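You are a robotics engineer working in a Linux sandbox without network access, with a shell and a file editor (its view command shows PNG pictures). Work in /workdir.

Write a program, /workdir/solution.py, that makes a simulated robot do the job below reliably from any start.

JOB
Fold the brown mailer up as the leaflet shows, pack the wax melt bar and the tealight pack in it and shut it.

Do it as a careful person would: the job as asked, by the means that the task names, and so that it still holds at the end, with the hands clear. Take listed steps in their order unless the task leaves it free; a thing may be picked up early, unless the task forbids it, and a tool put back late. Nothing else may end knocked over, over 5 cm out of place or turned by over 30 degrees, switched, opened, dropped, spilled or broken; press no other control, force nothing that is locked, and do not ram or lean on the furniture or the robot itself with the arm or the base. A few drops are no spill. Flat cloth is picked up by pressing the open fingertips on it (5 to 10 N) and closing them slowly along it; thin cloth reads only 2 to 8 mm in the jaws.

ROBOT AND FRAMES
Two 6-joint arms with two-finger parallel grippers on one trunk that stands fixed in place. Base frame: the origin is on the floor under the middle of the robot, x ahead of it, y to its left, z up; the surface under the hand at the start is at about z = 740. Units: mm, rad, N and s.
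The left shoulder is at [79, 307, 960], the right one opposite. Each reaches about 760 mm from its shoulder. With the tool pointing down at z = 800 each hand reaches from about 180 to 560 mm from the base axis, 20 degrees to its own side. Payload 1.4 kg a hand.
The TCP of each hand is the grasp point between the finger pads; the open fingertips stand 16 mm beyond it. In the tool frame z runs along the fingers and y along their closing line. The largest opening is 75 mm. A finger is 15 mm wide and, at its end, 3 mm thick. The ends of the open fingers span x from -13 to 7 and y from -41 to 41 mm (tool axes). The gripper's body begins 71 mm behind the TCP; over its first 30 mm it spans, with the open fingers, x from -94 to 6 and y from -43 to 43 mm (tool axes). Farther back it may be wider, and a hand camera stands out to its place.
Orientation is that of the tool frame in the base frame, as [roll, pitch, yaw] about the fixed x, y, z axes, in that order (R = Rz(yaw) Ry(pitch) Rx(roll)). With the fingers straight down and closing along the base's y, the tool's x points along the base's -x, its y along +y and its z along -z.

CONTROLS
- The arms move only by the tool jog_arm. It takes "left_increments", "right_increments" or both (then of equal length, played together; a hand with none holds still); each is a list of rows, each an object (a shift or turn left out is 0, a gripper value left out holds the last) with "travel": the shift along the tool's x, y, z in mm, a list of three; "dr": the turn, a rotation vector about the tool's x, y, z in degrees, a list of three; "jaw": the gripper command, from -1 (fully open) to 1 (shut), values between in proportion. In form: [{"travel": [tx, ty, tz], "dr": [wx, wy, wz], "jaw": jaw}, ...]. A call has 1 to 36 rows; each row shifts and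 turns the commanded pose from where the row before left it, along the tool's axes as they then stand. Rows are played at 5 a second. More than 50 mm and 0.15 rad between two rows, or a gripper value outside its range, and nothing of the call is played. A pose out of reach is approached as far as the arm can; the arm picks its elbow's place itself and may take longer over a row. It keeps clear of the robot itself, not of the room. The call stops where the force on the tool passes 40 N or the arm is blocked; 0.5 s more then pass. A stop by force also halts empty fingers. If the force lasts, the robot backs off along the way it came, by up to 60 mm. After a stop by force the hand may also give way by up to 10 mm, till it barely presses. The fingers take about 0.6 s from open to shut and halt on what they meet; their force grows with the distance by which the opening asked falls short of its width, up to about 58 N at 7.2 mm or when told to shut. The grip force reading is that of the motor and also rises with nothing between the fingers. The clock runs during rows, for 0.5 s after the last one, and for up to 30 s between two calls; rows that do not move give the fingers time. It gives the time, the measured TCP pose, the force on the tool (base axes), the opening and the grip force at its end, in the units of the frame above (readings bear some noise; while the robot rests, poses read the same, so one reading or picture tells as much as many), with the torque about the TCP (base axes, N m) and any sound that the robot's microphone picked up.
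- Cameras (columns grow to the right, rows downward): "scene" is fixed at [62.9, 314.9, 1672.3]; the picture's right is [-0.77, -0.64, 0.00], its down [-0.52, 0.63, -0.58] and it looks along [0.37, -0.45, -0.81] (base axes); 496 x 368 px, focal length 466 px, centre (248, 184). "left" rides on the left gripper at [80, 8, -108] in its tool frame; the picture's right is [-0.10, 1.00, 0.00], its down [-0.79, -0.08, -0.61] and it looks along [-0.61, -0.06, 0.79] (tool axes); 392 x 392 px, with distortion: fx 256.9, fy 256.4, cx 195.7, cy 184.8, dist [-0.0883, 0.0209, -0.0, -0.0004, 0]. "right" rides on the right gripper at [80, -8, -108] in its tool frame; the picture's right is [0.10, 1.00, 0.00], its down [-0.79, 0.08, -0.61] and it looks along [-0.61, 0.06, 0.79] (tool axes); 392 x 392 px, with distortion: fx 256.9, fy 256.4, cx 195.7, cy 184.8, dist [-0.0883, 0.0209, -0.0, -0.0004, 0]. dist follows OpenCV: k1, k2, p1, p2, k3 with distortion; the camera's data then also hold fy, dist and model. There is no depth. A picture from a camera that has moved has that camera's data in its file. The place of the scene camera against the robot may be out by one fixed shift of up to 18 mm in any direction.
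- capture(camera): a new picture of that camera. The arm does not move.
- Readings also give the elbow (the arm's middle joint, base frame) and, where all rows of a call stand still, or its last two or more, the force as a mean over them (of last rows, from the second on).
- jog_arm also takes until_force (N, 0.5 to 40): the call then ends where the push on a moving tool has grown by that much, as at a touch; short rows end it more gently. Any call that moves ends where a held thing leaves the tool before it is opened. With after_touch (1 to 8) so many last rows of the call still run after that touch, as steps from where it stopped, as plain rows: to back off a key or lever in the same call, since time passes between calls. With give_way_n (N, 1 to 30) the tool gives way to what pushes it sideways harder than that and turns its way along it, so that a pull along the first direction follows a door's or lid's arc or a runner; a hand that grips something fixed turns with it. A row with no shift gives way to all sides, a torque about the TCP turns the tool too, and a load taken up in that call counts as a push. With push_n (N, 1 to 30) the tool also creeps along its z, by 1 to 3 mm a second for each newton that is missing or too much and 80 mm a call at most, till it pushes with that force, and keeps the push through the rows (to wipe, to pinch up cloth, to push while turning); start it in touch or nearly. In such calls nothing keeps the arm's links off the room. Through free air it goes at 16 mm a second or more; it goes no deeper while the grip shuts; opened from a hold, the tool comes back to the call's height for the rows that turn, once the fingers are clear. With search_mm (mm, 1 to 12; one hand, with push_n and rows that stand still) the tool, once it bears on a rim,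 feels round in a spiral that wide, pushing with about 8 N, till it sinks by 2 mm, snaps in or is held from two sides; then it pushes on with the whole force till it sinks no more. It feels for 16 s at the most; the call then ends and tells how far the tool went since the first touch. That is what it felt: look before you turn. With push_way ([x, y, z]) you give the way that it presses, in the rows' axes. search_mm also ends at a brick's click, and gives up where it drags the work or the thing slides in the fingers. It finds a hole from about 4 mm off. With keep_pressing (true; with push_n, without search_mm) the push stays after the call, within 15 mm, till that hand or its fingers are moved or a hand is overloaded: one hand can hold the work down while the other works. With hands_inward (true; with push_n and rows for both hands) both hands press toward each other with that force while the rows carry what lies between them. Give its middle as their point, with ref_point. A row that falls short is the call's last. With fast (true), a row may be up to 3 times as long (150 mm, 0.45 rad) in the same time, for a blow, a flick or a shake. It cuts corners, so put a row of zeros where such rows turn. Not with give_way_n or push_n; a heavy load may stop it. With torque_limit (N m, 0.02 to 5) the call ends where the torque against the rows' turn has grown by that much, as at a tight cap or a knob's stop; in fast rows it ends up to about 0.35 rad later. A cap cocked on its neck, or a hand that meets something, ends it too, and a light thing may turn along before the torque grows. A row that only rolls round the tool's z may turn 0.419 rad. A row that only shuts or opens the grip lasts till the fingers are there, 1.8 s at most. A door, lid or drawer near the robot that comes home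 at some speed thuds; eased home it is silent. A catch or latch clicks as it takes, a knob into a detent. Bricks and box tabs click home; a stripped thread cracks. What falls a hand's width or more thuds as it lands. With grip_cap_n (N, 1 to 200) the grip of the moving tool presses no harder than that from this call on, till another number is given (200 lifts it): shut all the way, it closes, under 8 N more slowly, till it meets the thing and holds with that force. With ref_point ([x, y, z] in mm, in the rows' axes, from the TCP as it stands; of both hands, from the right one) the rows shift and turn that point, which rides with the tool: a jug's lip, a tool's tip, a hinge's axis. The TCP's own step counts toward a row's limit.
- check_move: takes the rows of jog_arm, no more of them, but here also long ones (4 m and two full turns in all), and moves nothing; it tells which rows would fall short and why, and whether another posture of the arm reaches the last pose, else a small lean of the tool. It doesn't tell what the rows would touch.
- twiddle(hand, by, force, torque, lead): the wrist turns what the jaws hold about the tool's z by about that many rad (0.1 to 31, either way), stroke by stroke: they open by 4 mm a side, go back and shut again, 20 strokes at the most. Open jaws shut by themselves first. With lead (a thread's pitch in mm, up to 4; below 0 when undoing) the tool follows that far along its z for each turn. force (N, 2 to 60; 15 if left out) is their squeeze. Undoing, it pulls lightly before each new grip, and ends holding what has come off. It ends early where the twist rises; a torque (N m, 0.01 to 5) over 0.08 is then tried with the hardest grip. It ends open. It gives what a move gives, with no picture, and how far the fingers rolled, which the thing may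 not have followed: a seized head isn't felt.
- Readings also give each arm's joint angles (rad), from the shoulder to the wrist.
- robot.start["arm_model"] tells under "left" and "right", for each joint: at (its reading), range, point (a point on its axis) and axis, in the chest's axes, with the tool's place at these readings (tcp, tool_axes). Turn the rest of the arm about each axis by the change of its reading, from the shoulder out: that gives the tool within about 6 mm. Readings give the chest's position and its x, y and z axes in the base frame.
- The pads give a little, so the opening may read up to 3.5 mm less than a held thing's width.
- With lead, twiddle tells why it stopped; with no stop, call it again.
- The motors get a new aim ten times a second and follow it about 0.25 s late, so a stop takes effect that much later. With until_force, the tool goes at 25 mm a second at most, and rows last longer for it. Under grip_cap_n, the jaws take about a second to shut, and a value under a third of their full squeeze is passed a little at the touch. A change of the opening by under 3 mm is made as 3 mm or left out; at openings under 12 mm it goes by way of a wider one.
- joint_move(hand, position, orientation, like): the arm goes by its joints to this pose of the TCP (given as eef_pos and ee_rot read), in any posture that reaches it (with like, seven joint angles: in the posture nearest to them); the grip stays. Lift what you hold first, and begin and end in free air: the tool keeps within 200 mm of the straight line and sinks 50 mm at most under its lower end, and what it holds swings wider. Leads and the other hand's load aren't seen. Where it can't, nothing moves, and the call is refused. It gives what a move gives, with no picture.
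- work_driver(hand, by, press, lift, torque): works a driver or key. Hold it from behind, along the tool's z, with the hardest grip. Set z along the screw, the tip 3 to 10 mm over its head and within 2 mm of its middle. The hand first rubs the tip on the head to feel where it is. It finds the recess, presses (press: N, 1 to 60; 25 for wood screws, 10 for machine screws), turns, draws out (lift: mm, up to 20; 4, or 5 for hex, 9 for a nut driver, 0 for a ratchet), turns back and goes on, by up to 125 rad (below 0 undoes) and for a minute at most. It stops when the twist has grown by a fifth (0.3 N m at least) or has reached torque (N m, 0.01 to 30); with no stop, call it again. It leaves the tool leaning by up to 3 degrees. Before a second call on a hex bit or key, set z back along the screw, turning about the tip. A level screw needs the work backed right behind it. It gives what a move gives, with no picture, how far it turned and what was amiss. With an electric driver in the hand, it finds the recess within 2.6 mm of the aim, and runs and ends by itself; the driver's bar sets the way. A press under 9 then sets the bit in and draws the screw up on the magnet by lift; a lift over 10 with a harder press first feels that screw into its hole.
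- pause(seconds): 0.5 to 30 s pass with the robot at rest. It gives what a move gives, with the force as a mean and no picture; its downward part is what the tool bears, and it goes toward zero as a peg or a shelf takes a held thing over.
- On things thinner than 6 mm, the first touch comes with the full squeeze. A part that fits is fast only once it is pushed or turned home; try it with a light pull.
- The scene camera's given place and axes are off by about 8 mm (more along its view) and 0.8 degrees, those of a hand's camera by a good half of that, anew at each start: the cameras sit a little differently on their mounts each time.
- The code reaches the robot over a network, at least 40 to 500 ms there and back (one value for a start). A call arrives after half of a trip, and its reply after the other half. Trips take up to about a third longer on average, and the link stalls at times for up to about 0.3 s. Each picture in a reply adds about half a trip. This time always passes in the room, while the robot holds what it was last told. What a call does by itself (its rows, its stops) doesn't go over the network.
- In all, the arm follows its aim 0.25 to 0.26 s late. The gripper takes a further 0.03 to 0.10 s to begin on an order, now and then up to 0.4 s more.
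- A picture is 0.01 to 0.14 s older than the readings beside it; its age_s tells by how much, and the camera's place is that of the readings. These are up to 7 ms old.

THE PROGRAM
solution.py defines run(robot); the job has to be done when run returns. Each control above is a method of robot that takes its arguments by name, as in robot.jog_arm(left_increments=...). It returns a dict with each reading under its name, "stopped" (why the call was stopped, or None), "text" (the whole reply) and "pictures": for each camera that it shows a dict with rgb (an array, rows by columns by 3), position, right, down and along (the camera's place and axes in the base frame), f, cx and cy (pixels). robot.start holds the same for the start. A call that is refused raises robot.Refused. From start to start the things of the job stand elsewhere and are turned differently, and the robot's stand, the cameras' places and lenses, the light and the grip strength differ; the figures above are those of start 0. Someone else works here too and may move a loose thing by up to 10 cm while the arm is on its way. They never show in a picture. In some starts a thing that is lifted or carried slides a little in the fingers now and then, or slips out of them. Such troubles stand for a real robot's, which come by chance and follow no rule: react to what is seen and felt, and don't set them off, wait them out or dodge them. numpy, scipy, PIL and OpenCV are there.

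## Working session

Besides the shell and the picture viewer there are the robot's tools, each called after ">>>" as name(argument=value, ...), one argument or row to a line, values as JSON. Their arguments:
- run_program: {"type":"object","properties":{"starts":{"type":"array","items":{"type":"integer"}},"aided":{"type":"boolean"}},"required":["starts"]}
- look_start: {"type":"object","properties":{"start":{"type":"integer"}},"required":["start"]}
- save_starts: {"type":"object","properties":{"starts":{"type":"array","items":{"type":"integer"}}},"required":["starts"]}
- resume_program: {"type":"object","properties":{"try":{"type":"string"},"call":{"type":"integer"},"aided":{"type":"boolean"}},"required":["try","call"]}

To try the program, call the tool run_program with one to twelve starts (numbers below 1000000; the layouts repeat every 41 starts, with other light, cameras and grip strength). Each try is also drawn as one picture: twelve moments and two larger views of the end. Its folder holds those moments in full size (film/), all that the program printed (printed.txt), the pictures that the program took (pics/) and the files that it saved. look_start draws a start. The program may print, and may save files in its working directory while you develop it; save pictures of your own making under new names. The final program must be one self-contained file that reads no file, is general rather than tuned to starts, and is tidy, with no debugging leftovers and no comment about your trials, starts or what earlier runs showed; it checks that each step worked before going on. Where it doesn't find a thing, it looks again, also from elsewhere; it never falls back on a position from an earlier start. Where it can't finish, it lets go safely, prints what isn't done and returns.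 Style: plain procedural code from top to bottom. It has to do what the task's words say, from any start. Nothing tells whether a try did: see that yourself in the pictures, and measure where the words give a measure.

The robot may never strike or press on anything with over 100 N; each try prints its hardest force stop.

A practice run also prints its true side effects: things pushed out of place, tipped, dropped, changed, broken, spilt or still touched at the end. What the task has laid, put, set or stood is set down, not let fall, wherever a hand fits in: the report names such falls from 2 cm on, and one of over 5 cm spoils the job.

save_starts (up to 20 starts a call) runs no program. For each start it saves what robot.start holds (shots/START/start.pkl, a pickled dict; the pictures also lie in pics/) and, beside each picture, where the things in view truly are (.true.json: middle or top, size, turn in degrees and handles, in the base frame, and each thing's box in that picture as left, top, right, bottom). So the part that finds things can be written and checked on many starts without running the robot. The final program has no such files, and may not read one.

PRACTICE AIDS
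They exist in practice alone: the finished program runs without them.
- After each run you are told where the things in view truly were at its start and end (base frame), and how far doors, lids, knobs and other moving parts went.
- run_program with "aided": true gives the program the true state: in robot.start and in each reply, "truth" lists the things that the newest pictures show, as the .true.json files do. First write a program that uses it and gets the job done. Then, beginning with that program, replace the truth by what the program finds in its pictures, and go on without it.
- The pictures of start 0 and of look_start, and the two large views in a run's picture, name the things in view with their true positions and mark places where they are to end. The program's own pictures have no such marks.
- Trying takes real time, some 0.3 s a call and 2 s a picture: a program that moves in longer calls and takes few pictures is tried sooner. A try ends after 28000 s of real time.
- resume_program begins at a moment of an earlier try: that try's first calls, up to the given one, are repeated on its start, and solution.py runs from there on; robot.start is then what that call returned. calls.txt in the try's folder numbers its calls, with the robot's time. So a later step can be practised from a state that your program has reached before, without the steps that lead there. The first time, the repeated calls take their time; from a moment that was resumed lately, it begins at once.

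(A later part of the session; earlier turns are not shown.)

>>> run_program(
  starts=[40,1001,1002,1003,1004,1005,1006,1007,1008,1009,1010,1011],
  aided=false,
)

```text
start 40: the program ran to its end; ended at 882 s after 410 calls; force stops 1, the hardest at 40 N; side effects: none; picture: runs/105_start40/film.png
truly, at the start (base frame, mm): brown mailer middle [455.0, -38.0, 741.0], turned -118.0 degrees; wax melt bar middle [421.0, 317.0, 749.0], turned -91.0 degrees; brown mailer inside top [458.0, -40.0, 743.0], turned -118.0 degrees; tealight pack middle [478.0, -314.0, 749.0], turned -122.0 degrees; brown mailer left front ear middle [435.0, 96.0, 741.0], turned to -0.0 degrees (shut 90.0, open 0.0); brown mailer front wall middle [382.0, 2.0, 741.0], turned to 0.0 degrees (shut 90.0, open 0.0); brown mailer left outer wall middle [512.0, 68.0, 741.0], turned to -0.0 degrees (shut 90.0, open 0.0); brown mailer right front ear middle [332.0, -93.0, 741.0], turned to -0.0 degrees (shut 90.0, open 0.0); brown mailer left wall top middle [529.0, 98.0, 741.0], turned to -0.0 degrees (shut 90.0, open 0.0); brown mailer left inner wall middle [545.0, 128.0, 741.0], turned to -0.0 degrees (shut 90.0, open 0.0); brown mailer right outer wall middle [398.0, -143.0, 741.0], turned to -0.0 degrees (shut 90.0, open 0.0); brown mailer left back ear middle [578.0, 18.0, 741.0], turned to 0.0 degrees (shut 90.0, open 0.0); brown mailer back wall middle [528.0, -77.0, 741.0], turned to -0.0 degrees (shut 90.0, open 0.0); brown mailer right wall top middle [381.0, -174.0, 741.0], turned to -0.0 degrees (shut 90.0, open 0.0); brown mailer right inner wall middle [365.0, -204.0, 741.0], turned to -0.0 degrees (shut 90.0, open 0.0); brown mailer right back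 ear middle [475.0, -171.0, 741.0], turned to 0.0 degrees (shut 90.0, open 0.0)
truly, at the end (base frame, mm): brown mailer right wall top middle [407.0, -90.0, 805.0], turned to 79.8 degrees (shut 90.0, open 0.0); brown mailer left wall top middle [393.0, 80.0, 805.0], turned to 80.3 degrees (shut 90.0, open 0.0); brown mailer right outer wall middle [407.0, -93.0, 773.0], turned to 89.6 degrees (shut 90.0, open 0.0); brown mailer right inner wall middle [406.0, -86.0, 775.0], turned to 99.4 degrees (shut 90.0, open 0.0); brown mailer left outer wall middle [393.0, 83.0, 773.0], turned to 89.6 degrees (shut 90.0, open 0.0); brown mailer right lid wing middle [407.0, -78.0, 779.0], turned to 98.4 degrees (shut 90.0, open 0.0); brown mailer left inner wall middle [394.0, 76.0, 775.0], turned to 98.9 degrees (shut 90.0, open 0.0); brown mailer left lid wing middle [396.0, 66.0, 780.0], turned to 103.2 degrees (shut 90.0, open 0.0); brown mailer lid middle [400.0, -5.0, 802.0], turned to 91.5 degrees (shut 90.0, open 0.0); brown mailer front wall middle [348.0, -9.0, 773.0], turned to 89.2 degrees (shut 90.0, open 0.0); brown mailer tuck flap middle [351.0, -9.0, 772.0], turned to 88.1 degrees (shut 90.0, open 0.0); brown mailer back wall middle [451.0, -1.0, 773.0], turned to 91.2 degrees (shut 90.0, open 0.0); lavender pane middle [603.0, 470.0, 807.0], turned -90.0 degrees
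truly, parts that move: brown mailer left front ear turns from 90 (shut) to 0 (open) degrees: -0 at the start, -24.4 to 143.1 on the way, 89.5 at the end; brown mailer front wall turns from 90 (shut) to 0 (open) degrees: 0 at the start, 0 to 145.3 on the way, 89.2 at the end; brown mailer left outer wall turns from 90 (shut) to 0 (open) degrees: -0 at the start, -0 to 90.4 on the way, 89.6 at the end; brown mailer right front ear turns from 90 (shut) to 0 (open) degrees: -0 at the start, -24.4 to 147.5 on the way, 89.5 at the end; brown mailer left wall top turns from 90 (shut) to 0 (open) degrees: -0 at the start, -0 to 96.4 on the way, 80.3 at the end; brown mailer left inner wall turns from 90 (shut) to 0 (open) degrees: -0 at the start, -0 to 110.9 on the way, 98.9 at the end; brown mailer right outer wall turns from 90 (shut) to 0 (open) degrees: -0 at the start, -0 to 90.4 on the way, 89.6 at the end; brown mailer left back ear turns from 90 (shut) to 0 (open) degrees: 0 at the start, -1.9 to 139.8 on the way, 89.5 at the end
shut_lid: a move was stopped: stopped in row 4 (right hand): the force on the tool passed its limit at 40 N (the readings are from after the stop); the commanded pose is now the measured one
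The mailer is folded, packed and shut.

start 1001: the program ran to its end; ended at 840 s after 392 calls; force stops 0; side effects: none; picture: runs/105_start1001/film.png
truly, at the start (base frame, mm): brown mailer middle [422.0, 88.0, 741.0], turned -120.0 degrees; wax melt bar middle [400.0, 350.0, 749.0], turned -104.0 degrees; brown mailer inside top [426.0, 86.0, 743.0], turned -120.0 degrees; tealight pack middle [404.0, -252.0, 749.0], turned -65.0 degrees; brown mailer right inner wall middle [329.0, -76.0, 741.0], turned to -0.0 degrees (shut 90.0, open 0.0); brown mailer right wall top middle [346.0, -46.0, 741.0], turned to -0.0 degrees (shut 90.0, open 0.0); brown mailer right front ear middle [298.0, 35.0, 741.0], turned to -0.0 degrees (shut 90.0, open 0.0); brown mailer right outer wall middle [363.0, -16.0, 741.0], turned to -0.0 degrees (shut 90.0, open 0.0); brown mailer right back ear middle [440.0, -45.0, 741.0], turned to 0.0 degrees (shut 90.0, open 0.0); brown mailer front wall middle [350.0, 129.0, 741.0], turned to 0.0 degrees (shut 90.0, open 0.0); lavender pane middle [553.0, 520.0, 807.0], turned -90.0 degrees; heather pane middle [553.0, 645.0, 807.0], turned -90.0 degrees; brown mailer right lid wing middle [516.0, -80.0, 741.0], turned to 0.0 degrees (shut 90.0, open 0.0); brown mailer back wall middle [495.0, 47.0, 741.0], turned to -0.0 degrees (shut 90.0, open 0.0); brown mailer lid middle [565.0, 7.0, 741.0], turned to -0.0 degrees (shut 90.0, open 0.0); brown mailer left front ear middle [404.0, 222.0, 741.0], turned to -0.0 degrees (shut 90.0, open 0.0)
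truly, at the end (base frame, mm): brown mailer right wall top middle [409.0, -100.0, 805.0], turned to 79.9 degrees (shut 90.0, open 0.0); brown mailer left wall top middle [390.0, 69.0, 805.0], turned to 79.9 degrees (shut 90.0, open 0.0); brown mailer right outer wall middle [409.0, -103.0, 773.0], turned to 89.6 degrees (shut 90.0, open 0.0); brown mailer right inner wall middle [408.0, -96.0, 775.0], turned to 99.3 degrees (shut 90.0, open 0.0); brown mailer right lid wing middle [409.0, -89.0, 779.0], turned to 97.2 degrees (shut 90.0, open 0.0); brown mailer left outer wall middle [389.0, 73.0, 773.0], turned to 89.6 degrees (shut 90.0, open 0.0); brown mailer left inner wall middle [390.0, 66.0, 775.0], turned to 99.3 degrees (shut 90.0, open 0.0); brown mailer left lid wing middle [393.0, 56.0, 780.0], turned to 103.2 degrees (shut 90.0, open 0.0); brown mailer lid middle [399.0, -15.0, 802.0], turned to 91.5 degrees (shut 90.0, open 0.0); brown mailer front wall middle [348.0, -21.0, 773.0], turned to 89.2 degrees (shut 90.0, open 0.0); brown mailer tuck flap middle [351.0, -21.0, 772.0], turned to 88.1 degrees (shut 90.0, open 0.0); brown mailer back wall middle [450.0, -10.0, 773.0], turned to 91.2 degrees (shut 90.0, open 0.0); lavender pane middle [553.0, 520.0, 807.0], turned -90.0 degrees
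truly, parts that move: brown mailer right inner wall turns from 90 (shut) to 0 (open) degrees: -0 at the start, -0 to 110.6 on the way, 99.3 at the end; brown mailer right wall top turns from 90 (shut) to 0 (open) degrees: -0 at the start, -0.1 to 99.3 on the way, 79.9 at the end; brown mailer right front ear turns from 90 (shut) to 0 (open) degrees: -0 at the start, -17.4 to 144.3 on the way, 89.5 at the end; brown mailer right outer wall turns from 90 (shut) to 0 (open) degrees: -0 at the start, -0 to 90.4 on the way, 89.6 at the end; brown mailer right back ear turns from 90 (shut) to 0 (open) degrees: 0 at the start, -4.8 to 141.3 on the way, 89.5 at the end; brown mailer front wall turns from 90 (shut) to 0 (open) degrees: 0 at the start, 0 to 142.8 on the way, 89.2 at the end; brown mailer right lid wing turns from 90 (shut) to 0 (open) degrees: 0 at the start, 0 to 164.1 on the way, 97.2 at the end; brown mailer back wall turns from 90 (shut) to 0 (open) degrees: -0 at the start, -0 to 99.5 on the way, 91.2 at the end
The mailer is folded, packed and shut.

start 1002: the program ran to its end; ended at 894 s after 383 calls; force stops 0; side effects: none; picture: runs/105_start1002/film.png
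truly, at the start (base frame, mm): brown mailer middle [410.0, -32.0, 741.0], turned -120.0 degrees; wax melt bar middle [465.0, 289.0, 749.0], turned -111.0 degrees; brown mailer inside top [414.0, -34.0, 743.0], turned -120.0 degrees; tealight pack middle [462.0, -363.0, 749.0], turned -89.0 degrees; brown mailer right wall top middle [333.0, -166.0, 741.0], turned to -0.0 degrees (shut 90.0, open 0.0); brown mailer right outer wall middle [350.0, -136.0, 741.0], turned to -0.0 degrees (shut 90.0, open 0.0); brown mailer right inner wall middle [316.0, -196.0, 741.0], turned to -0.0 degrees (shut 90.0, open 0.0); brown mailer right back ear middle [427.0, -166.0, 741.0], turned to 0.0 degrees (shut 90.0, open 0.0); brown mailer right front ear middle [286.0, -85.0, 741.0], turned to -0.0 degrees (shut 90.0, open 0.0); brown mailer right lid wing middle [503.0, -200.0, 741.0], turned to 0.0 degrees (shut 90.0, open 0.0); brown mailer back wall middle [482.0, -73.0, 741.0], turned to -0.0 degrees (shut 90.0, open 0.0); brown mailer front wall middle [338.0, 9.0, 741.0], turned to 0.0 degrees (shut 90.0, open 0.0); brown mailer left front ear middle [393.0, 102.0, 741.0], turned to -0.0 degrees (shut 90.0, open 0.0); brown mailer lid middle [553.0, -114.0, 741.0], turned to -0.0 degrees (shut 90.0, open 0.0); brown mailer left outer wall middle [470.0, 72.0, 741.0], turned to -0.0 degrees (shut 90.0, open 0.0); brown mailer left back ear middle [534.0, 21.0, 741.0], turned to 0.0 degrees (shut 90.0, open 0.0)
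truly, at the end (base frame, mm): brown mailer right wall top middle [398.0, -102.0, 805.0], turned to 79.8 degrees (shut 90.0, open 0.0); brown mailer left wall top middle [385.0, 68.0, 805.0], turned to 80.4 degrees (shut 90.0, open 0.0); brown mailer right outer wall middle [398.0, -105.0, 773.0], turned to 89.6 degrees (shut 90.0, open 0.0); brown mailer right inner wall middle [397.0, -98.0, 775.0], turned to 99.4 degrees (shut 90.0, open 0.0); brown mailer right lid wing middle [398.0, -90.0, 779.0], turned to 98.7 degrees (shut 90.0, open 0.0); brown mailer left outer wall middle [385.0, 71.0, 773.0], turned to 89.6 degrees (shut 90.0, open 0.0); brown mailer left inner wall middle [385.0, 64.0, 775.0], turned to 98.9 degrees (shut 90.0, open 0.0); brown mailer left lid wing middle [387.0, 55.0, 780.0], turned to 103.2 degrees (shut 90.0, open 0.0); brown mailer lid middle [392.0, -17.0, 802.0], turned to 91.5 degrees (shut 90.0, open 0.0); brown mailer front wall middle [340.0, -21.0, 773.0], turned to 89.2 degrees (shut 90.0, open 0.0); brown mailer tuck flap middle [343.0, -21.0, 772.0], turned to 88.1 degrees (shut 90.0, open 0.0); brown mailer back wall middle [442.0, -13.0, 773.0], turned to 91.2 degrees (shut 90.0, open 0.0); lavender pane middle [603.0, 470.0, 807.0], turned -90.0 degrees
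truly, parts that move: brown mailer right wall top turns from 90 (shut) to 0 (open) degrees: -0 at the start, -0.2 to 99.3 on the way, 79.8 at the end; brown mailer right outer wall turns from 90 (shut) to 0 (open) degrees: -0 at the start, -0 to 90.4 on the way, 89.6 at the end; brown mailer right inner wall turns from 90 (shut) to 0 (open) degrees: -0 at the start, -0 to 110.8 on the way, 99.4 at the end; brown mailer right back ear turns from 90 (shut) to 0 (open) degrees: 0 at the start, -5.6 to 139.8 on the way, 89.5 at the end; brown mailer right front ear turns from 90 (shut) to 0 (open) degrees: -0 at the start, -25.7 to 148.6 on the way, 89.5 at the end; brown mailer right lid wing turns from 90 (shut) to 0 (open) degrees: 0 at the start, 0 to 165.7 on the way, 98.7 at the end; brown mailer back wall turns from 90 (shut) to 0 (open) degrees: -0 at the start, -0 to 101.4 on the way, 91.2 at the end; brown mailer front wall turns from 90 (shut) to 0 (open) degrees: 0 at the start, 0 to 145.8 on the way, 89.2 at the end
The mailer is folded, packed and shut.

start 1003: the program ran to its end; ended at 998 s after 470 calls; force stops 0; side effects: none; picture: runs/105_start1003/film.png
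truly, at the start (base frame, mm): brown mailer middle [368.0, 9.0, 741.0], turned -53.0 degrees; wax melt bar middle [342.0, 278.0, 749.0], turned -94.0 degrees; brown mailer inside top [372.0, 12.0, 743.0], turned -53.0 degrees; tealight pack middle [371.0, -387.0, 749.0], turned -97.0 degrees; brown mailer left outer wall middle [296.0, 105.0, 741.0], turned to -0.0 degrees (shut 90.0, open 0.0); brown mailer left wall top middle [275.0, 133.0, 741.0], turned to -0.0 degrees (shut 90.0, open 0.0); brown mailer left back ear middle [369.0, 144.0, 741.0], turned to 0.0 degrees (shut 90.0, open 0.0); brown mailer left inner wall middle [255.0, 160.0, 741.0], turned to -0.0 degrees (shut 90.0, open 0.0); brown mailer right front ear middle [368.0, -126.0, 741.0], turned to -0.0 degrees (shut 90.0, open 0.0); brown mailer left front ear middle [239.0, 46.0, 741.0], turned to -0.0 degrees (shut 90.0, open 0.0); brown mailer back wall middle [435.0, 59.0, 741.0], turned to -0.0 degrees (shut 90.0, open 0.0); brown mailer left lid wing middle [439.0, 188.0, 741.0], turned to 0.0 degrees (shut 90.0, open 0.0); brown mailer right wall top middle [462.0, -114.0, 741.0], turned to -0.0 degrees (shut 90.0, open 0.0); brown mailer right outer wall middle [441.0, -87.0, 741.0], turned to -0.0 degrees (shut 90.0, open 0.0); brown mailer right inner wall middle [482.0, -142.0, 741.0], turned to -0.0 degrees (shut 90.0, open 0.0); brown mailer front wall middle [302.0, -40.0, 741.0], turned to 0.0 degrees (shut 90.0, open 0.0)
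truly, at the end (base frame, mm): brown mailer right wall top middle [404.0, -96.0, 805.0], turned to 79.8 degrees (shut 90.0, open 0.0); brown mailer left wall top middle [394.0, 74.0, 805.0], turned to 80.9 degrees (shut 90.0, open 0.0); brown mailer right outer wall middle [405.0, -99.0, 773.0], turned to 89.6 degrees (shut 90.0, open 0.0); brown mailer right inner wall middle [404.0, -92.0, 775.0], turned to 99.4 degrees (shut 90.0, open 0.0); brown mailer right lid wing middle [405.0, -85.0, 779.0], turned to 96.6 degrees (shut 90.0, open 0.0); brown mailer left outer wall middle [394.0, 78.0, 773.0], turned to 89.6 degrees (shut 90.0, open 0.0); brown mailer left inner wall middle [394.0, 70.0, 775.0], turned to 98.3 degrees (shut 90.0, open 0.0); brown mailer left lid wing middle [396.0, 61.0, 780.0], turned to 103.1 degrees (shut 90.0, open 0.0); brown mailer lid middle [400.0, -11.0, 802.0], turned to 91.5 degrees (shut 90.0, open 0.0); brown mailer front wall middle [347.0, -14.0, 773.0], turned to 89.2 degrees (shut 90.0, open 0.0); brown mailer tuck flap middle [350.0, -14.0, 772.0], turned to 88.1 degrees (shut 90.0, open 0.0); brown mailer back wall middle [450.0, -8.0, 773.0], turned to 91.2 degrees (shut 90.0, open 0.0); lavender pane middle [503.0, 422.0, 807.0], turned -90.0 degrees; heather pane middle [623.0, 420.0, 807.0], turned -90.0 degrees; heather pane middle [503.0, 545.0, 807.0], turned -90.0 degrees; mailer leaflet middle [727.0, -98.0, 873.0], turned -90.0 degrees
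truly, parts that move: brown mailer left outer wall turns from 90 (shut) to 0 (open) degrees: -0 at the start, -0 to 90.4 on the way, 89.6 at the end; brown mailer left wall top turns from 90 (shut) to 0 (open) degrees: -0 at the start, -0 to 95.8 on the way, 80.9 at the end; brown mailer left back ear turns from 90 (shut) to 0 (open) degrees: 0 at the start, -1.1 to 141.4 on the way, 89.5 at the end; brown mailer left inner wall turns from 90 (shut) to 0 (open) degrees: -0 at the start, -0 to 110.9 on the way, 98.3 at the end; brown mailer right front ear turns from 90 (shut) to 0 (open) degrees: -0 at the start, -27.9 to 147.2 on the way, 89.5 at the end; brown mailer left front ear turns from 90 (shut) to 0 (open) degrees: -0 at the start, -27.9 to 141.3 on the way, 89.5 at the end; brown mailer back wall turns from 90 (shut) to 0 (open) degrees: -0 at the start, -0 to 103.9 on the way, 91.2 at the end; brown mailer left lid wing turns from 90 (shut) to 0 (open) degrees: 0 at the start, 0 to 172 on the way, 103.1 at the end
crease_flap: the flap panel does not stay folded
crease_flap: a move was stopped: stopped in row 8 (left hand): the arm was blocked (forearm on something outside); the commanded pose is now the measured one
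The mailer is folded, packed and shut.

start 1004: the program ran to its end; ended at 819 s after 373 calls; force stops 0; side effects: none; picture: runs/105_start1004/film.png
truly, at the start (base frame, mm): brown mailer middle [351.0, -59.0, 741.0], turned -84.0 degrees; wax melt bar middle [424.0, 264.0, 749.0], turned -85.0 degrees; brown mailer inside top [355.0, -58.0, 743.0], turned -84.0 degrees; tealight pack middle [427.0, -384.0, 749.0], turned -90.0 degrees; brown mailer right wall top middle [368.0, -212.0, 741.0], turned to -0.0 degrees (shut 90.0, open 0.0); brown mailer right outer wall middle [364.0, -178.0, 741.0], turned to -0.0 degrees (shut 90.0, open 0.0); brown mailer right inner wall middle [371.0, -246.0, 741.0], turned to -0.0 degrees (shut 90.0, open 0.0); brown mailer right front ear middle [281.0, -174.0, 741.0], turned to -0.0 degrees (shut 90.0, open 0.0); brown mailer right back ear middle [444.0, -157.0, 741.0], turned to 0.0 degrees (shut 90.0, open 0.0); brown mailer left front ear middle [258.0, 40.0, 741.0], turned to -0.0 degrees (shut 90.0, open 0.0); brown mailer left wall top middle [334.0, 95.0, 741.0], turned to -0.0 degrees (shut 90.0, open 0.0); brown mailer front wall middle [269.0, -67.0, 741.0], turned to 0.0 degrees (shut 90.0, open 0.0); brown mailer left inner wall middle [331.0, 129.0, 741.0], turned to -0.0 degrees (shut 90.0, open 0.0); brown mailer left outer wall middle [338.0, 61.0, 741.0], turned to -0.0 degrees (shut 90.0, open 0.0); brown mailer back wall middle [434.0, -50.0, 741.0], turned to -0.0 degrees (shut 90.0, open 0.0); brown mailer right lid wing middle [525.0, -140.0, 741.0], turned to 0.0 degrees (shut 90.0, open 0.0)
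truly, at the end (base frame, mm): brown mailer right wall top middle [404.0, -96.0, 805.0], turned to 79.4 degrees (shut 90.0, open 0.0); brown mailer left wall top middle [390.0, 74.0, 805.0], turned to 79.7 degrees (shut 90.0, open 0.0); brown mailer right outer wall middle [405.0, -99.0, 773.0], turned to 89.7 degrees (shut 90.0, open 0.0); brown mailer right inner wall middle [404.0, -92.0, 775.0], turned to 99.8 degrees (shut 90.0, open 0.0); brown mailer right lid wing middle [405.0, -85.0, 779.0], turned to 96.9 degrees (shut 90.0, open 0.0); brown mailer left outer wall middle [390.0, 77.0, 773.0], turned to 89.6 degrees (shut 90.0, open 0.0); brown mailer left inner wall middle [391.0, 70.0, 775.0], turned to 99.6 degrees (shut 90.0, open 0.0); brown mailer left lid wing middle [393.0, 61.0, 780.0], turned to 103.2 degrees (shut 90.0, open 0.0); brown mailer lid middle [398.0, -11.0, 802.0], turned to 91.5 degrees (shut 90.0, open 0.0); brown mailer front wall middle [346.0, -15.0, 773.0], turned to 89.2 degrees (shut 90.0, open 0.0); brown mailer tuck flap middle [349.0, -15.0, 772.0], turned to 88.1 degrees (shut 90.0, open 0.0); brown mailer back wall middle [448.0, -7.0, 773.0], turned to 91.2 degrees (shut 90.0, open 0.0); lavender pane middle [553.0, 420.0, 807.0], turned -90.0 degrees; heather pane middle [673.0, 420.0, 807.0], turned -90.0 degrees
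truly, parts that move: brown mailer right wall top turns from 90 (shut) to 0 (open) degrees: -0 at the start, -0.1 to 99.3 on the way, 79.4 at the end; brown mailer right outer wall turns from 90 (shut) to 0 (open) degrees: -0 at the start, -0 to 90.4 on the way, 89.7 at the end; brown mailer right inner wall turns from 90 (shut) to 0 (open) degrees: -0 at the start, -0 to 111.5 on the way, 99.8 at the end; brown mailer right front ear turns from 90 (shut) to 0 (open) degrees: -0 at the start, -27.9 to 148.8 on the way, 89.5 at the end; brown mailer right back ear turns from 90 (shut) to 0 (open) degrees: 0 at the start, -4.2 to 138.1 on the way, 89.5 at the end; brown mailer left front ear turns from 90 (shut) to 0 (open) degrees: -0 at the start, -27.9 to 140.6 on the way, 89.5 at the end; brown mailer left wall top turns from 90 (shut) to 0 (open) degrees: -0 at the start, -0 to 94.9 on the way, 79.7 at the end; brown mailer front wall turns from 90 (shut) to 0 (open) degrees: 0 at the start, 0 to 146.8 on the way, 89.2 at the end
The mailer is folded, packed and shut.

start 1005: the program ran to its end; ended at 741 s after 351 calls; force stops 4, the hardest at 40 N; side effects: none; picture: runs/105_start1005/film.png
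truly, at the start (base frame, mm): brown mailer middle [488.0, -109.0, 741.0], turned -102.0 degrees; wax melt bar middle [520.0, 213.0, 749.0], turned -100.0 degrees; brown mailer inside top [491.0, -110.0, 743.0], turned -102.0 degrees; tealight pack middle [483.0, -423.0, 749.0], turned -128.0 degrees; brown mailer right front ear middle [386.0, -197.0, 741.0], turned to -0.0 degrees (shut 90.0, open 0.0); brown mailer right wall top middle [456.0, -260.0, 741.0], turned to -0.0 degrees (shut 90.0, open 0.0); brown mailer right outer wall middle [463.0, -226.0, 741.0], turned to -0.0 degrees (shut 90.0, open 0.0); brown mailer right inner wall middle [449.0, -294.0, 741.0], turned to -0.0 degrees (shut 90.0, open 0.0); brown mailer front wall middle [407.0, -92.0, 741.0], turned to 0.0 degrees (shut 90.0, open 0.0); brown mailer right back ear middle [545.0, -231.0, 741.0], turned to 0.0 degrees (shut 90.0, open 0.0); brown mailer back wall middle [569.0, -126.0, 741.0], turned to -0.0 degrees (shut 90.0, open 0.0); brown mailer left front ear middle [430.0, 13.0, 741.0], turned to -0.0 degrees (shut 90.0, open 0.0); brown mailer right lid wing middle [628.0, -240.0, 741.0], turned to 0.0 degrees (shut 90.0, open 0.0); brown mailer left outer wall middle [512.0, 9.0, 741.0], turned to -0.0 degrees (shut 90.0, open 0.0); brown mailer lid middle [649.0, -142.0, 741.0], turned to -0.0 degrees (shut 90.0, open 0.0); brown mailer left back ear middle [589.0, -20.0, 741.0], turned to 0.0 degrees (shut 90.0, open 0.0)
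truly, at the end (base frame, mm): brown mailer middle [407.0, -32.0, 741.0], turned -89.0 degrees; wax melt bar middle [520.0, 213.0, 749.0], turned -100.0 degrees; brown mailer inside top [411.0, -32.0, 743.0], turned -89.0 degrees; tealight pack middle [483.0, -423.0, 749.0], turned -128.0 degrees; brown mailer right wall top middle [408.0, -117.0, 805.0], turned to 81.0 degrees (shut 90.0, open 0.0); brown mailer right lid wing middle [490.0, -131.0, 845.0], turned to 1.2 degrees (shut 90.0, open 0.0); brown mailer right outer wall middle [408.0, -120.0, 773.0], turned to 89.6 degrees (shut 90.0, open 0.0); brown mailer left wall top middle [406.0, 53.0, 805.0], turned to 89.6 degrees (shut 90.0, open 0.0); brown mailer left lid wing middle [483.0, 69.0, 848.0], turned to 13.5 degrees (shut 90.0, open 0.0); brown mailer left outer wall middle [406.0, 57.0, 773.0], turned to 89.5 degrees (shut 90.0, open 0.0); brown mailer left inner wall middle [406.0, 50.0, 774.0], turned to 89.7 degrees (shut 90.0, open 0.0); brown mailer tuck flap middle [506.0, -31.0, 911.0], turned to 61.7 degrees (shut 90.0, open 0.0); brown mailer front wall middle [355.0, -32.0, 773.0], turned to 88.9 degrees (shut 90.0, open 0.0); brown mailer lid middle [489.0, -31.0, 845.0], turned to -34.6 degrees (shut 90.0, open 0.0); brown mailer back wall middle [459.0, -31.0, 773.0], turned to 88.9 degrees (shut 90.0, open 0.0); lavender pane middle [653.0, 370.0, 807.0], turned -90.0 degrees
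truly, parts that move: brown mailer right front ear turns from 90 (shut) to 0 (open) degrees: -0 at the start, -24 to 147.9 on the way, 89.4 at the end; brown mailer right wall top turns from 90 (shut) to 0 (open) degrees: -0 at the start, -0.2 to 98 on the way, 81 at the end; brown mailer right outer wall turns from 90 (shut) to 0 (open) degrees: -0 at the start, -0 to 90.4 on the way, 89.6 at the end; brown mailer right inner wall turns from 90 (shut) to 0 (open) degrees: -0 at the start, -0 to 110.8 on the way, 98.3 at the end; brown mailer front wall turns from 90 (shut) to 0 (open) degrees: 0 at the start, 0 to 145.2 on the way, 88.9 at the end; brown mailer right back ear turns from 90 (shut) to 0 (open) degrees: 0 at the start, -2.2 to 136.3 on the way, 89.4 at the end; brown mailer back wall turns from 90 (shut) to 0 (open) degrees: -0 at the start, -0 to 103 on the way, 88.9 at the end; brown mailer left front ear turns from 90 (shut) to 0 (open) degrees: -0 at the start, -24 to 135.5 on the way, 89.4 at the end
start_front_crease: the front panel does not stay folded
pack_wax: a move was stopped: stopped in row 11 (left hand): the force on the tool passed its limit at 40 N (the readings are from after the stop); the commanded pose is now the measured one
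pack_wax: a move was stopped: stopped in row 11 (left hand): the force on the tool passed its limit at 40 N (the readings are from after the stop); the commanded pose is now the measured one
pack_wax: a move was stopped: stopped in row 14 (left hand): the force on the tool passed its limit at 40 N (the readings are from after the stop); the commanded pose is now the measured one
pack_wax: a move was stopped: stopped in row 13 (left hand): the force on the tool passed its limit at 40 N (the readings are from after the stop); the commanded pose is now the measured one
Not done: pack wax, pack tealights, fold wings, shut lid

start 1006: the program ran to its end; ended at 860 s after 389 calls; force stops 0; side effects: none; picture: runs/105_start1006/film.png
truly, at the start (base frame, mm): brown mailer middle [454.0, -30.0, 741.0], turned -113.0 degrees; wax melt bar middle [447.0, 361.0, 749.0], turned -112.0 degrees; brown mailer inside top [458.0, -31.0, 743.0], turned -113.0 degrees; tealight pack middle [441.0, -310.0, 749.0], turned -71.0 degrees; brown mailer right wall top middle [395.0, -173.0, 741.0], turned to -0.0 degrees (shut 90.0, open 0.0); brown mailer right inner wall middle [382.0, -204.0, 741.0], turned to -0.0 degrees (shut 90.0, open 0.0); brown mailer right outer wall middle [408.0, -141.0, 741.0], turned to -0.0 degrees (shut 90.0, open 0.0); brown mailer right front ear middle [338.0, -98.0, 741.0], turned to -0.0 degrees (shut 90.0, open 0.0); brown mailer right back ear middle [488.0, -160.0, 741.0], turned to 0.0 degrees (shut 90.0, open 0.0); brown mailer front wall middle [378.0, 2.0, 741.0], turned to 0.0 degrees (shut 90.0, open 0.0); brown mailer back wall middle [531.0, -62.0, 741.0], turned to -0.0 degrees (shut 90.0, open 0.0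); brown mailer right lid wing middle [567.0, -185.0, 741.0], turned to 0.0 degrees (shut 90.0, open 0.0); brown mailer left front ear middle [420.0, 101.0, 741.0], turned to -0.0 degrees (shut 90.0, open 0.0); brown mailer lid middle [606.0, -93.0, 741.0], turned to -0.0 degrees (shut 90.0, open 0.0); brown mailer left outer wall middle [500.0, 81.0, 741.0], turned to -0.0 degrees (shut 90.0, open 0.0); brown mailer left back ear middle [571.0, 38.0, 741.0], turned to 0.0 degrees (shut 90.0, open 0.0)
truly, at the end (base frame, mm): brown mailer right wall top middle [404.0, -97.0, 805.0], turned to 79.6 degrees (shut 90.0, open 0.0); brown mailer left wall top middle [384.0, 73.0, 805.0], turned to 80.1 degrees (shut 90.0, open 0.0); brown mailer right outer wall middle [404.0, -100.0, 773.0], turned to 89.6 degrees (shut 90.0, open 0.0); brown mailer right inner wall middle [403.0, -93.0, 775.0], turned to 99.7 degrees (shut 90.0, open 0.0); brown mailer right lid wing middle [404.0, -86.0, 779.0], turned to 96.9 degrees (shut 90.0, open 0.0); brown mailer left outer wall middle [384.0, 76.0, 773.0], turned to 89.6 degrees (shut 90.0, open 0.0); brown mailer left inner wall middle [385.0, 69.0, 775.0], turned to 99.1 degrees (shut 90.0, open 0.0); brown mailer left lid wing middle [387.0, 59.0, 780.0], turned to 103.2 degrees (shut 90.0, open 0.0); brown mailer lid middle [394.0, -12.0, 802.0], turned to 91.5 degrees (shut 90.0, open 0.0); brown mailer front wall middle [342.0, -18.0, 773.0], turned to 89.2 degrees (shut 90.0, open 0.0); brown mailer tuck flap middle [345.0, -18.0, 772.0], turned to 88.1 degrees (shut 90.0, open 0.0); brown mailer back wall middle [444.0, -6.0, 773.0], turned to 91.2 degrees (shut 90.0, open 0.0)
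truly, parts that move: brown mailer right wall top turns from 90 (shut) to 0 (open) degrees: -0 at the start, -0.1 to 99 on the way, 79.6 at the end; brown mailer right inner wall turns from 90 (shut) to 0 (open) degrees: -0 at the start, -0 to 110.3 on the way, 99.7 at the end; brown mailer right outer wall turns from 90 (shut) to 0 (open) degrees: -0 at the start, -0 to 90.4 on the way, 89.6 at the end; brown mailer right front ear turns from 90 (shut) to 0 (open) degrees: -0 at the start, -24.6 to 145.7 on the way, 89.5 at the end; brown mailer right back ear turns from 90 (shut) to 0 (open) degrees: 0 at the start, -5.3 to 139.4 on the way, 89.5 at the end; brown mailer front wall turns from 90 (shut) to 0 (open) degrees: 0 at the start, 0 to 145.4 on the way, 89.2 at the end; brown mailer back wall turns from 90 (shut) to 0 (open) degrees: -0 at the start, -0 to 99.5 on the way, 91.2 at the end; brown mailer right lid wing turns from 90 (shut) to 0 (open) degrees: 0 at the start, 0 to 162.8 on the way, 96.9 at the end
The mailer is folded, packed and shut.

start 1007: the program ran to its end; ended at 851 s after 372 calls; force stops 0; side effects: none; picture: runs/105_start1007/film.png
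truly, at the start (base frame, mm): brown mailer middle [364.0, -71.0, 741.0], turned -54.0 degrees; wax melt bar middle [387.0, 266.0, 749.0], turned -103.0 degrees; brown mailer inside top [367.0, -69.0, 743.0], turned -54.0 degrees; tealight pack middle [423.0, -386.0, 749.0], turned -104.0 degrees; brown mailer left back ear middle [367.0, 64.0, 741.0], turned to 0.0 degrees (shut 90.0, open 0.0); brown mailer left wall top middle [273.0, 54.0, 741.0], turned to -0.0 degrees (shut 90.0, open 0.0); brown mailer left inner wall middle [253.0, 81.0, 741.0], turned to -0.0 degrees (shut 90.0, open 0.0); brown mailer left outer wall middle [293.0, 26.0, 741.0], turned to -0.0 degrees (shut 90.0, open 0.0); brown mailer left lid wing middle [438.0, 107.0, 741.0], turned to 0.0 degrees (shut 90.0, open 0.0); brown mailer left front ear middle [235.0, -32.0, 741.0], turned to -0.0 degrees (shut 90.0, open 0.0); brown mailer back wall middle [431.0, -22.0, 741.0], turned to -0.0 degrees (shut 90.0, open 0.0); brown mailer lid middle [497.0, 26.0, 741.0], turned to -0.0 degrees (shut 90.0, open 0.0); brown mailer front wall middle [297.0, -120.0, 741.0], turned to 0.0 degrees (shut 90.0, open 0.0); brown mailer tuck flap middle [560.0, 71.0, 741.0], turned to -0.0 degrees (shut 90.0, open 0.0); brown mailer right back ear middle [493.0, -110.0, 741.0], turned to 0.0 degrees (shut 90.0, open 0.0); brown mailer right lid wing middle [556.0, -55.0, 741.0], turned to 0.0 degrees (shut 90.0, open 0.0)
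truly, at the end (base frame, mm): brown mailer right wall top middle [400.0, -102.0, 805.0], turned to 79.4 degrees (shut 90.0, open 0.0); brown mailer left wall top middle [388.0, 68.0, 805.0], turned to 80.3 degrees (shut 90.0, open 0.0); brown mailer right outer wall middle [400.0, -105.0, 773.0], turned to 89.7 degrees (shut 90.0, open 0.0); brown mailer right inner wall middle [399.0, -98.0, 775.0], turned to 99.8 degrees (shut 90.0, open 0.0); brown mailer right lid wing middle [400.0, -90.0, 779.0], turned to 98.3 degrees (shut 90.0, open 0.0); brown mailer left outer wall middle [388.0, 71.0, 773.0], turned to 89.6 degrees (shut 90.0, open 0.0); brown mailer left inner wall middle [388.0, 64.0, 775.0], turned to 99.0 degrees (shut 90.0, open 0.0); brown mailer left lid wing middle [390.0, 55.0, 780.0], turned to 103.2 degrees (shut 90.0, open 0.0); brown mailer lid middle [394.0, -17.0, 802.0], turned to 91.5 degrees (shut 90.0, open 0.0); brown mailer front wall middle [342.0, -21.0, 773.0], turned to 89.2 degrees (shut 90.0, open 0.0); brown mailer tuck flap middle [345.0, -20.0, 772.0], turned to 88.1 degrees (shut 90.0, open 0.0); brown mailer back wall middle [445.0, -13.0, 773.0], turned to 91.2 degrees (shut 90.0, open 0.0); lavender pane middle [553.0, 420.0, 807.0], turned -90.0 degrees; heather pane middle [673.0, 420.0, 807.0], turned -90.0 degrees; heather pane middle [553.0, 545.0, 807.0], turned -90.0 degrees
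truly, parts that move: brown mailer left back ear turns from 90 (shut) to 0 (open) degrees: 0 at the start, -1.9 to 142.3 on the way, 89.5 at the end; brown mailer left wall top turns from 90 (shut) to 0 (open) degrees: -0 at the start, -0 to 91.9 on the way, 80.3 at the end; brown mailer left inner wall turns from 90 (shut) to 0 (open) degrees: -0 at the start, -0 to 110.7 on the way, 99 at the end; brown mailer left outer wall turns from 90 (shut) to 0 (open) degrees: -0 at the start, -0 to 90.4 on the way, 89.6 at the end; brown mailer left lid wing turns from 90 (shut) to 0 (open) degrees: 0 at the start, 0 to 172 on the way, 103.2 at the end; brown mailer left front ear turns from 90 (shut) to 0 (open) degrees: -0 at the start, -22.9 to 141.6 on the way, 89.5 at the end; brown mailer back wall turns from 90 (shut) to 0 (open) degrees: -0 at the start, -0 to 103.5 on the way, 91.2 at the end; brown mailer lid turns from 90 (shut) to 0 (open) degrees: -0 at the start, -66.3 to 91.5 on the way, 91.5 at the end
The mailer is folded, packed and shut.

start 1008: the program ran to its end; ended at 1064 s after 437 calls; force stops 0; side effects: none; picture: runs/105_start1008/film.png
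truly, at the start (base frame, mm): brown mailer middle [402.0, 56.0, 741.0], turned -108.0 degrees; wax melt bar middle [466.0, 329.0, 749.0], turned -111.0 degrees; brown mailer inside top [406.0, 55.0, 743.0], turned -108.0 degrees; tealight pack middle [423.0, -340.0, 749.0], turned -82.0 degrees; brown mailer front wall middle [324.0, 82.0, 741.0], turned to 0.0 degrees (shut 90.0, open 0.0); brown mailer left front ear middle [359.0, 184.0, 741.0], turned to -0.0 degrees (shut 90.0, open 0.0); brown mailer left outer wall middle [440.0, 170.0, 741.0], turned to -0.0 degrees (shut 90.0, open 0.0); brown mailer right front ear middle [291.0, -20.0, 741.0], turned to -0.0 degrees (shut 90.0, open 0.0); brown mailer left wall top middle [451.0, 203.0, 741.0], turned to -0.0 degrees (shut 90.0, open 0.0); brown mailer left inner wall middle [462.0, 235.0, 741.0], turned to -0.0 degrees (shut 90.0, open 0.0); brown mailer right inner wall middle [343.0, -123.0, 741.0], turned to -0.0 degrees (shut 90.0, open 0.0); brown mailer right outer wall middle [364.0, -58.0, 741.0], turned to -0.0 degrees (shut 90.0, open 0.0); brown mailer right wall top middle [353.0, -91.0, 741.0], turned to -0.0 degrees (shut 90.0, open 0.0); brown mailer back wall middle [481.0, 30.0, 741.0], turned to -0.0 degrees (shut 90.0, open 0.0); brown mailer left back ear middle [514.0, 132.0, 741.0], turned to 0.0 degrees (shut 90.0, open 0.0); brown mailer right back ear middle [446.0, -72.0, 741.0], turned to 0.0 degrees (shut 90.0, open 0.0)
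truly, at the end (base frame, mm): brown mailer right wall top middle [412.0, -100.0, 805.0], turned to 80.0 degrees (shut 90.0, open 0.0); brown mailer left wall top middle [387.0, 68.0, 805.0], turned to 79.7 degrees (shut 90.0, open 0.0); brown mailer right outer wall middle [413.0, -103.0, 773.0], turned to 89.6 degrees (shut 90.0, open 0.0); brown mailer right inner wall middle [412.0, -96.0, 775.0], turned to 99.2 degrees (shut 90.0, open 0.0); brown mailer right lid wing middle [412.0, -89.0, 779.0], turned to 97.6 degrees (shut 90.0, open 0.0); brown mailer left outer wall middle [386.0, 72.0, 773.0], turned to 89.6 degrees (shut 90.0, open 0.0); brown mailer left inner wall middle [387.0, 65.0, 775.0], turned to 99.6 degrees (shut 90.0, open 0.0); brown mailer left lid wing middle [390.0, 55.0, 780.0], turned to 103.2 degrees (shut 90.0, open 0.0); brown mailer lid middle [400.0, -16.0, 802.0], turned to 91.5 degrees (shut 90.0, open 0.0); brown mailer front wall middle [348.0, -24.0, 773.0], turned to 89.2 degrees (shut 90.0, open 0.0); brown mailer tuck flap middle [351.0, -23.0, 772.0], turned to 88.1 degrees (shut 90.0, open 0.0); brown mailer back wall middle [450.0, -8.0, 773.0], turned to 91.2 degrees (shut 90.0, open 0.0); lavender pane middle [603.0, 470.0, 807.0], turned -90.0 degrees
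truly, parts that move: brown mailer front wall turns from 90 (shut) to 0 (open) degrees: 0 at the start, 0 to 147.4 on the way, 89.2 at the end; brown mailer left front ear turns from 90 (shut) to 0 (open) degrees: -0 at the start, -28.8 to 143.9 on the way, 89.5 at the end; brown mailer left outer wall turns from 90 (shut) to 0 (open) degrees: -0 at the start, -0 to 90.4 on the way, 89.6 at the end; brown mailer right front ear turns from 90 (shut) to 0 (open) degrees: -0 at the start, -28.8 to 146.6 on the way, 89.5 at the end; brown mailer left wall top turns from 90 (shut) to 0 (open) degrees: -0 at the start, -0.1 to 96 on the way, 79.7 at the end; brown mailer left inner wall turns from 90 (shut) to 0 (open) degrees: -0 at the start, -0 to 112.4 on the way, 99.6 at the end; brown mailer right inner wall turns from 90 (shut) to 0 (open) degrees: -0 at the start, -0 to 110.7 on the way, 99.2 at the end; brown mailer right outer wall turns from 90 (shut) to 0 (open) degrees: -0 at the start, -0.1 to 90.4 on the way, 89.6 at the end
start_front_crease: the front panel does not stay folded
raise_left_side: the left outer panel does not stay folded
pack_tealights: the tealight pack is not between the fingers
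The mailer is folded, packed and shut.

start 1009: the program ran to its end; ended at 935 s after 384 calls; force stops 0; side effects: none; picture: runs/105_start1009/film.png
truly, at the start (base frame, mm): brown mailer middle [309.0, -109.0, 741.0], turned -101.0 degrees; wax melt bar middle [330.0, 231.0, 749.0], turned -105.0 degrees; brown mailer inside top [313.0, -110.0, 743.0], turned -101.0 degrees; tealight pack middle [375.0, -389.0, 749.0], turned -112.0 degrees; brown mailer left front ear middle [248.0, 11.0, 741.0], turned to -0.0 degrees (shut 90.0, open 0.0); brown mailer left outer wall middle [331.0, 9.0, 741.0], turned to -0.0 degrees (shut 90.0, open 0.0); brown mailer right inner wall middle [274.0, -295.0, 741.0], turned to -0.0 degrees (shut 90.0, open 0.0); brown mailer right wall top middle [281.0, -261.0, 741.0], turned to -0.0 degrees (shut 90.0, open 0.0); brown mailer left wall top middle [337.0, 43.0, 741.0], turned to -0.0 degrees (shut 90.0, open 0.0); brown mailer right back ear middle [369.0, -230.0, 741.0], turned to 0.0 degrees (shut 90.0, open 0.0); brown mailer right outer wall middle [287.0, -227.0, 741.0], turned to -0.0 degrees (shut 90.0, open 0.0); brown mailer left inner wall middle [344.0, 76.0, 741.0], turned to -0.0 degrees (shut 90.0, open 0.0); brown mailer front wall middle [228.0, -94.0, 741.0], turned to 0.0 degrees (shut 90.0, open 0.0); brown mailer right lid wing middle [452.0, -238.0, 741.0], turned to 0.0 degrees (shut 90.0, open 0.0); brown mailer left back ear middle [409.0, -18.0, 741.0], turned to 0.0 degrees (shut 90.0, open 0.0); brown mailer right front ear middle [209.0, -200.0, 741.0], turned to -0.0 degrees (shut 90.0, open 0.0)
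truly, at the end (base frame, mm): brown mailer left wall top middle [391.0, 82.0, 805.0], turned to 79.6 degrees (shut 90.0, open 0.0); brown mailer right wall top middle [402.0, -88.0, 805.0], turned to 80.7 degrees (shut 90.0, open 0.0); brown mailer left outer wall middle [391.0, 86.0, 773.0], turned to 89.6 degrees (shut 90.0, open 0.0); brown mailer right outer wall middle [403.0, -91.0, 773.0], turned to 89.6 degrees (shut 90.0, open 0.0); brown mailer left inner wall middle [391.0, 79.0, 775.0], turned to 99.6 degrees (shut 90.0, open 0.0); brown mailer right inner wall middle [402.0, -84.0, 775.0], turned to 98.6 degrees (shut 90.0, open 0.0); brown mailer right lid wing middle [403.0, -77.0, 779.0], turned to 96.7 degrees (shut 90.0, open 0.0); brown mailer lid middle [397.0, -2.0, 802.0], turned to 91.5 degrees (shut 90.0, open 0.0); brown mailer front wall middle [345.0, -6.0, 773.0], turned to 89.2 degrees (shut 90.0, open 0.0); brown mailer tuck flap middle [348.0, -6.0, 772.0], turned to 88.1 degrees (shut 90.0, open 0.0); brown mailer back wall middle [447.0, 1.0, 773.0], turned to 91.2 degrees (shut 90.0, open 0.0); heather pane middle [623.0, 420.0, 807.0], turned -90.0 degrees
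truly, parts that move: brown mailer left front ear turns from 90 (shut) to 0 (open) degrees: -0 at the start, -17 to 139.4 on the way, 89.5 at the end; brown mailer left outer wall turns from 90 (shut) to 0 (open) degrees: -0 at the start, -0 to 91.1 on the way, 89.6 at the end; brown mailer right inner wall turns from 90 (shut) to 0 (open) degrees: -0 at the start, -0.1 to 110.6 on the way, 98.6 at the end; brown mailer right wall top turns from 90 (shut) to 0 (open) degrees: -0 at the start, -0.1 to 99.3 on the way, 80.7 at the end; brown mailer left wall top turns from 90 (shut) to 0 (open) degrees: -0 at the start, -0 to 88.7 on the way, 79.6 at the end; brown mailer right back ear turns from 90 (shut) to 0 (open) degrees: 0 at the start, -4.8 to 136.3 on the way, 89.5 at the end; brown mailer right outer wall turns from 90 (shut) to 0 (open) degrees: -0 at the start, -0 to 90.4 on the way, 89.6 at the end; brown mailer left inner wall turns from 90 (shut) to 0 (open) degrees: -0 at the start, -0 to 110.8 on the way, 99.6 at the end
The mailer is folded, packed and shut.

start 1010: the program ran to its end; ended at 1085 s after 482 calls; force stops 0; side effects: none; picture: runs/105_start1010/film.png
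truly, at the start (base frame, mm): brown mailer middle [397.0, -144.0, 741.0], turned -41.0 degrees; wax melt bar middle [391.0, 209.0, 749.0], turned -96.0 degrees; brown mailer inside top [399.0, -141.0, 743.0], turned -41.0 degrees; tealight pack middle [392.0, -364.0, 749.0], turned -92.0 degrees; brown mailer left inner wall middle [254.0, -20.0, 741.0], turned to -0.0 degrees (shut 90.0, open 0.0); brown mailer left wall top middle [280.0, -42.0, 741.0], turned to -0.0 degrees (shut 90.0, open 0.0); brown mailer left back ear middle [369.0, -11.0, 741.0], turned to 0.0 degrees (shut 90.0, open 0.0); brown mailer left outer wall middle [306.0, -65.0, 741.0], turned to -0.0 degrees (shut 90.0, open 0.0); brown mailer left lid wing middle [429.0, 46.0, 741.0], turned to 0.0 degrees (shut 90.0, open 0.0); brown mailer left front ear middle [262.0, -134.0, 741.0], turned to -0.0 degrees (shut 90.0, open 0.0); brown mailer front wall middle [342.0, -206.0, 741.0], turned to 0.0 degrees (shut 90.0, open 0.0); brown mailer right front ear middle [424.0, -276.0, 741.0], turned to -0.0 degrees (shut 90.0, open 0.0); brown mailer back wall middle [451.0, -81.0, 741.0], turned to -0.0 degrees (shut 90.0, open 0.0); brown mailer lid middle [505.0, -19.0, 741.0], turned to -0.0 degrees (shut 90.0, open 0.0); brown mailer right outer wall middle [487.0, -222.0, 741.0], turned to -0.0 degrees (shut 90.0, open 0.0); brown mailer right wall top middle [513.0, -245.0, 741.0], turned to -0.0 degrees (shut 90.0, open 0.0)
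truly, at the end (base frame, mm): brown mailer right wall top middle [407.0, -129.0, 805.0], turned to 80.2 degrees (shut 90.0, open 0.0); brown mailer right lid wing middle [407.0, -117.0, 779.0], turned to 97.8 degrees (shut 90.0, open 0.0); brown mailer right outer wall middle [407.0, -132.0, 773.0], turned to 89.6 degrees (shut 90.0, open 0.0); brown mailer right inner wall middle [406.0, -125.0, 775.0], turned to 99.1 degrees (shut 90.0, open 0.0); brown mailer lid middle [398.0, -44.0, 802.0], turned to 91.5 degrees (shut 90.0, open 0.0); brown mailer left wall top middle [388.0, 41.0, 804.0], turned to 92.2 degrees (shut 90.0, open 0.0); brown mailer front wall middle [346.0, -49.0, 773.0], turned to 89.2 degrees (shut 90.0, open 0.0); brown mailer tuck flap middle [349.0, -49.0, 772.0], turned to 88.1 degrees (shut 90.0, open 0.0); brown mailer left outer wall middle [388.0, 44.0, 773.0], turned to 89.6 degrees (shut 90.0, open 0.0); brown mailer left inner wall middle [389.0, 37.0, 774.0], turned to 87.1 degrees (shut 90.0, open 0.0); brown mailer left lid wing middle [391.0, 28.0, 780.0], turned to 103.2 degrees (shut 90.0, open 0.0); brown mailer back wall middle [448.0, -38.0, 773.0], turned to 91.2 degrees (shut 90.0, open 0.0); lavender pane middle [553.0, 420.0, 807.0], turned -90.0 degrees; heather pane middle [673.0, 420.0, 807.0], turned -90.0 degrees; heather pane middle [553.0, 545.0, 807.0], turned -90.0 degrees
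truly, parts that move: brown mailer left inner wall turns from 90 (shut) to 0 (open) degrees: -0 at the start, -0 to 111 on the way, 87.1 at the end; brown mailer left wall top turns from 90 (shut) to 0 (open) degrees: -0 at the start, -0 to 94.3 on the way, 92.2 at the end; brown mailer left back ear turns from 90 (shut) to 0 (open) degrees: 0 at the start, -0.6 to 140.8 on the way, 89.5 at the end; brown mailer left outer wall turns from 90 (shut) to 0 (open) degrees: -0 at the start, -0 to 90.5 on the way, 89.6 at the end; brown mailer left lid wing turns from 90 (shut) to 0 (open) degrees: 0 at the start, 0 to 172 on the way, 103.2 at the end; brown mailer left front ear turns from 90 (shut) to 0 (open) degrees: -0 at the start, -27.9 to 140.1 on the way, 89.4 at the end; brown mailer front wall turns from 90 (shut) to 0 (open) degrees: 0 at the start, 0 to 147.1 on the way, 89.2 at the end; brown mailer right front ear turns from 90 (shut) to 0 (open) degrees: -0 at the start, -27.9 to 148.1 on the way, 89.5 at the end
crease_flap: the lid does not come off the table
The mailer is folded, packed and shut.

start 1011: the program ran to its end; ended at 815 s after 402 calls; force stops 0; side effects: none; picture: runs/105_start1011/film.png
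truly, at the start (base frame, mm): brown mailer middle [507.0, 88.0, 741.0], turned 149.0 degrees; wax melt bar middle [525.0, 331.0, 749.0], turned -79.0 degrees; brown mailer inside top [505.0, 84.0, 743.0], turned 149.0 degrees; tealight pack middle [480.0, -256.0, 749.0], turned -101.0 degrees; lavender pane middle [653.0, 520.0, 807.0], turned -90.0 degrees; heather pane middle [653.0, 645.0, 807.0], turned -90.0 degrees; brown mailer tuck flap middle [381.0, -119.0, 741.0], turned to -0.0 degrees (shut 90.0, open 0.0); brown mailer right inner wall middle [346.0, 186.0, 741.0], turned to -0.0 degrees (shut 90.0, open 0.0); brown mailer right front ear middle [458.0, 214.0, 741.0], turned to -0.0 degrees (shut 90.0, open 0.0)
truly, at the end (base frame, mm): brown mailer right wall top middle [413.0, -94.0, 805.0], turned to 80.8 degrees (shut 90.0, open 0.0); brown mailer left wall top middle [390.0, 75.0, 805.0], turned to 79.4 degrees (shut 90.0, open 0.0); brown mailer right outer wall middle [413.0, -98.0, 773.0], turned to 89.6 degrees (shut 90.0, open 0.0); brown mailer right inner wall middle [412.0, -91.0, 775.0], turned to 98.4 degrees (shut 90.0, open 0.0); brown mailer right lid wing middle [413.0, -83.0, 779.0], turned to 97.9 degrees (shut 90.0, open 0.0); brown mailer left outer wall middle [390.0, 78.0, 773.0], turned to 89.7 degrees (shut 90.0, open 0.0); brown mailer left inner wall middle [391.0, 71.0, 775.0], turned to 99.8 degrees (shut 90.0, open 0.0); brown mailer lid middle [402.0, -10.0, 802.0], turned to 91.5 degrees (shut 90.0, open 0.0); brown mailer front wall middle [350.0, -17.0, 773.0], turned to 89.2 degrees (shut 90.0, open 0.0); brown mailer tuck flap middle [353.0, -16.0, 772.0], turned to 88.1 degrees (shut 90.0, open 0.0);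 brown mailer back wall middle [452.0, -3.0, 773.0], turned to 91.2 degrees (shut 90.0, open 0.0)
truly, parts that move: brown mailer tuck flap turns from 90 (shut) to 0 (open) degrees: -0 at the start, -0 to 115.2 on the way, 88.1 at the end; brown mailer right inner wall turns from 90 (shut) to 0 (open) degrees: -0 at the start, -0 to 110.6 on the way, 98.4 at the end; brown mailer right front ear turns from 90 (shut) to 0 (open) degrees: -0 at the start, -23.3 to 144.9 on the way, 89.5 at the end; brown mailer right wall top turns from 90 (shut) to 0 (open) degrees: -0 at the start, -0.2 to 99.2 on the way, 80.8 at the end; brown mailer right outer wall turns from 90 (shut) to 0 (open) degrees: -0 at the start, -0 to 90.4 on the way, 89.6 at the end; brown mailer right back ear turns from 90 (shut) to 0 (open) degrees: 0 at the start, -5.7 to 140.4 on the way, 89.5 at the end; brown mailer lid turns from 90 (shut) to 0 (open) degrees: -0 at the start, -66.2 to 91.5 on the way, 91.5 at the end; brown mailer right lid wing turns from 90 (shut) to 0 (open) degrees: 0 at the start, 0 to 164.7 on the way, 97.9 at the end
The mailer is folded, packed and shut.
```

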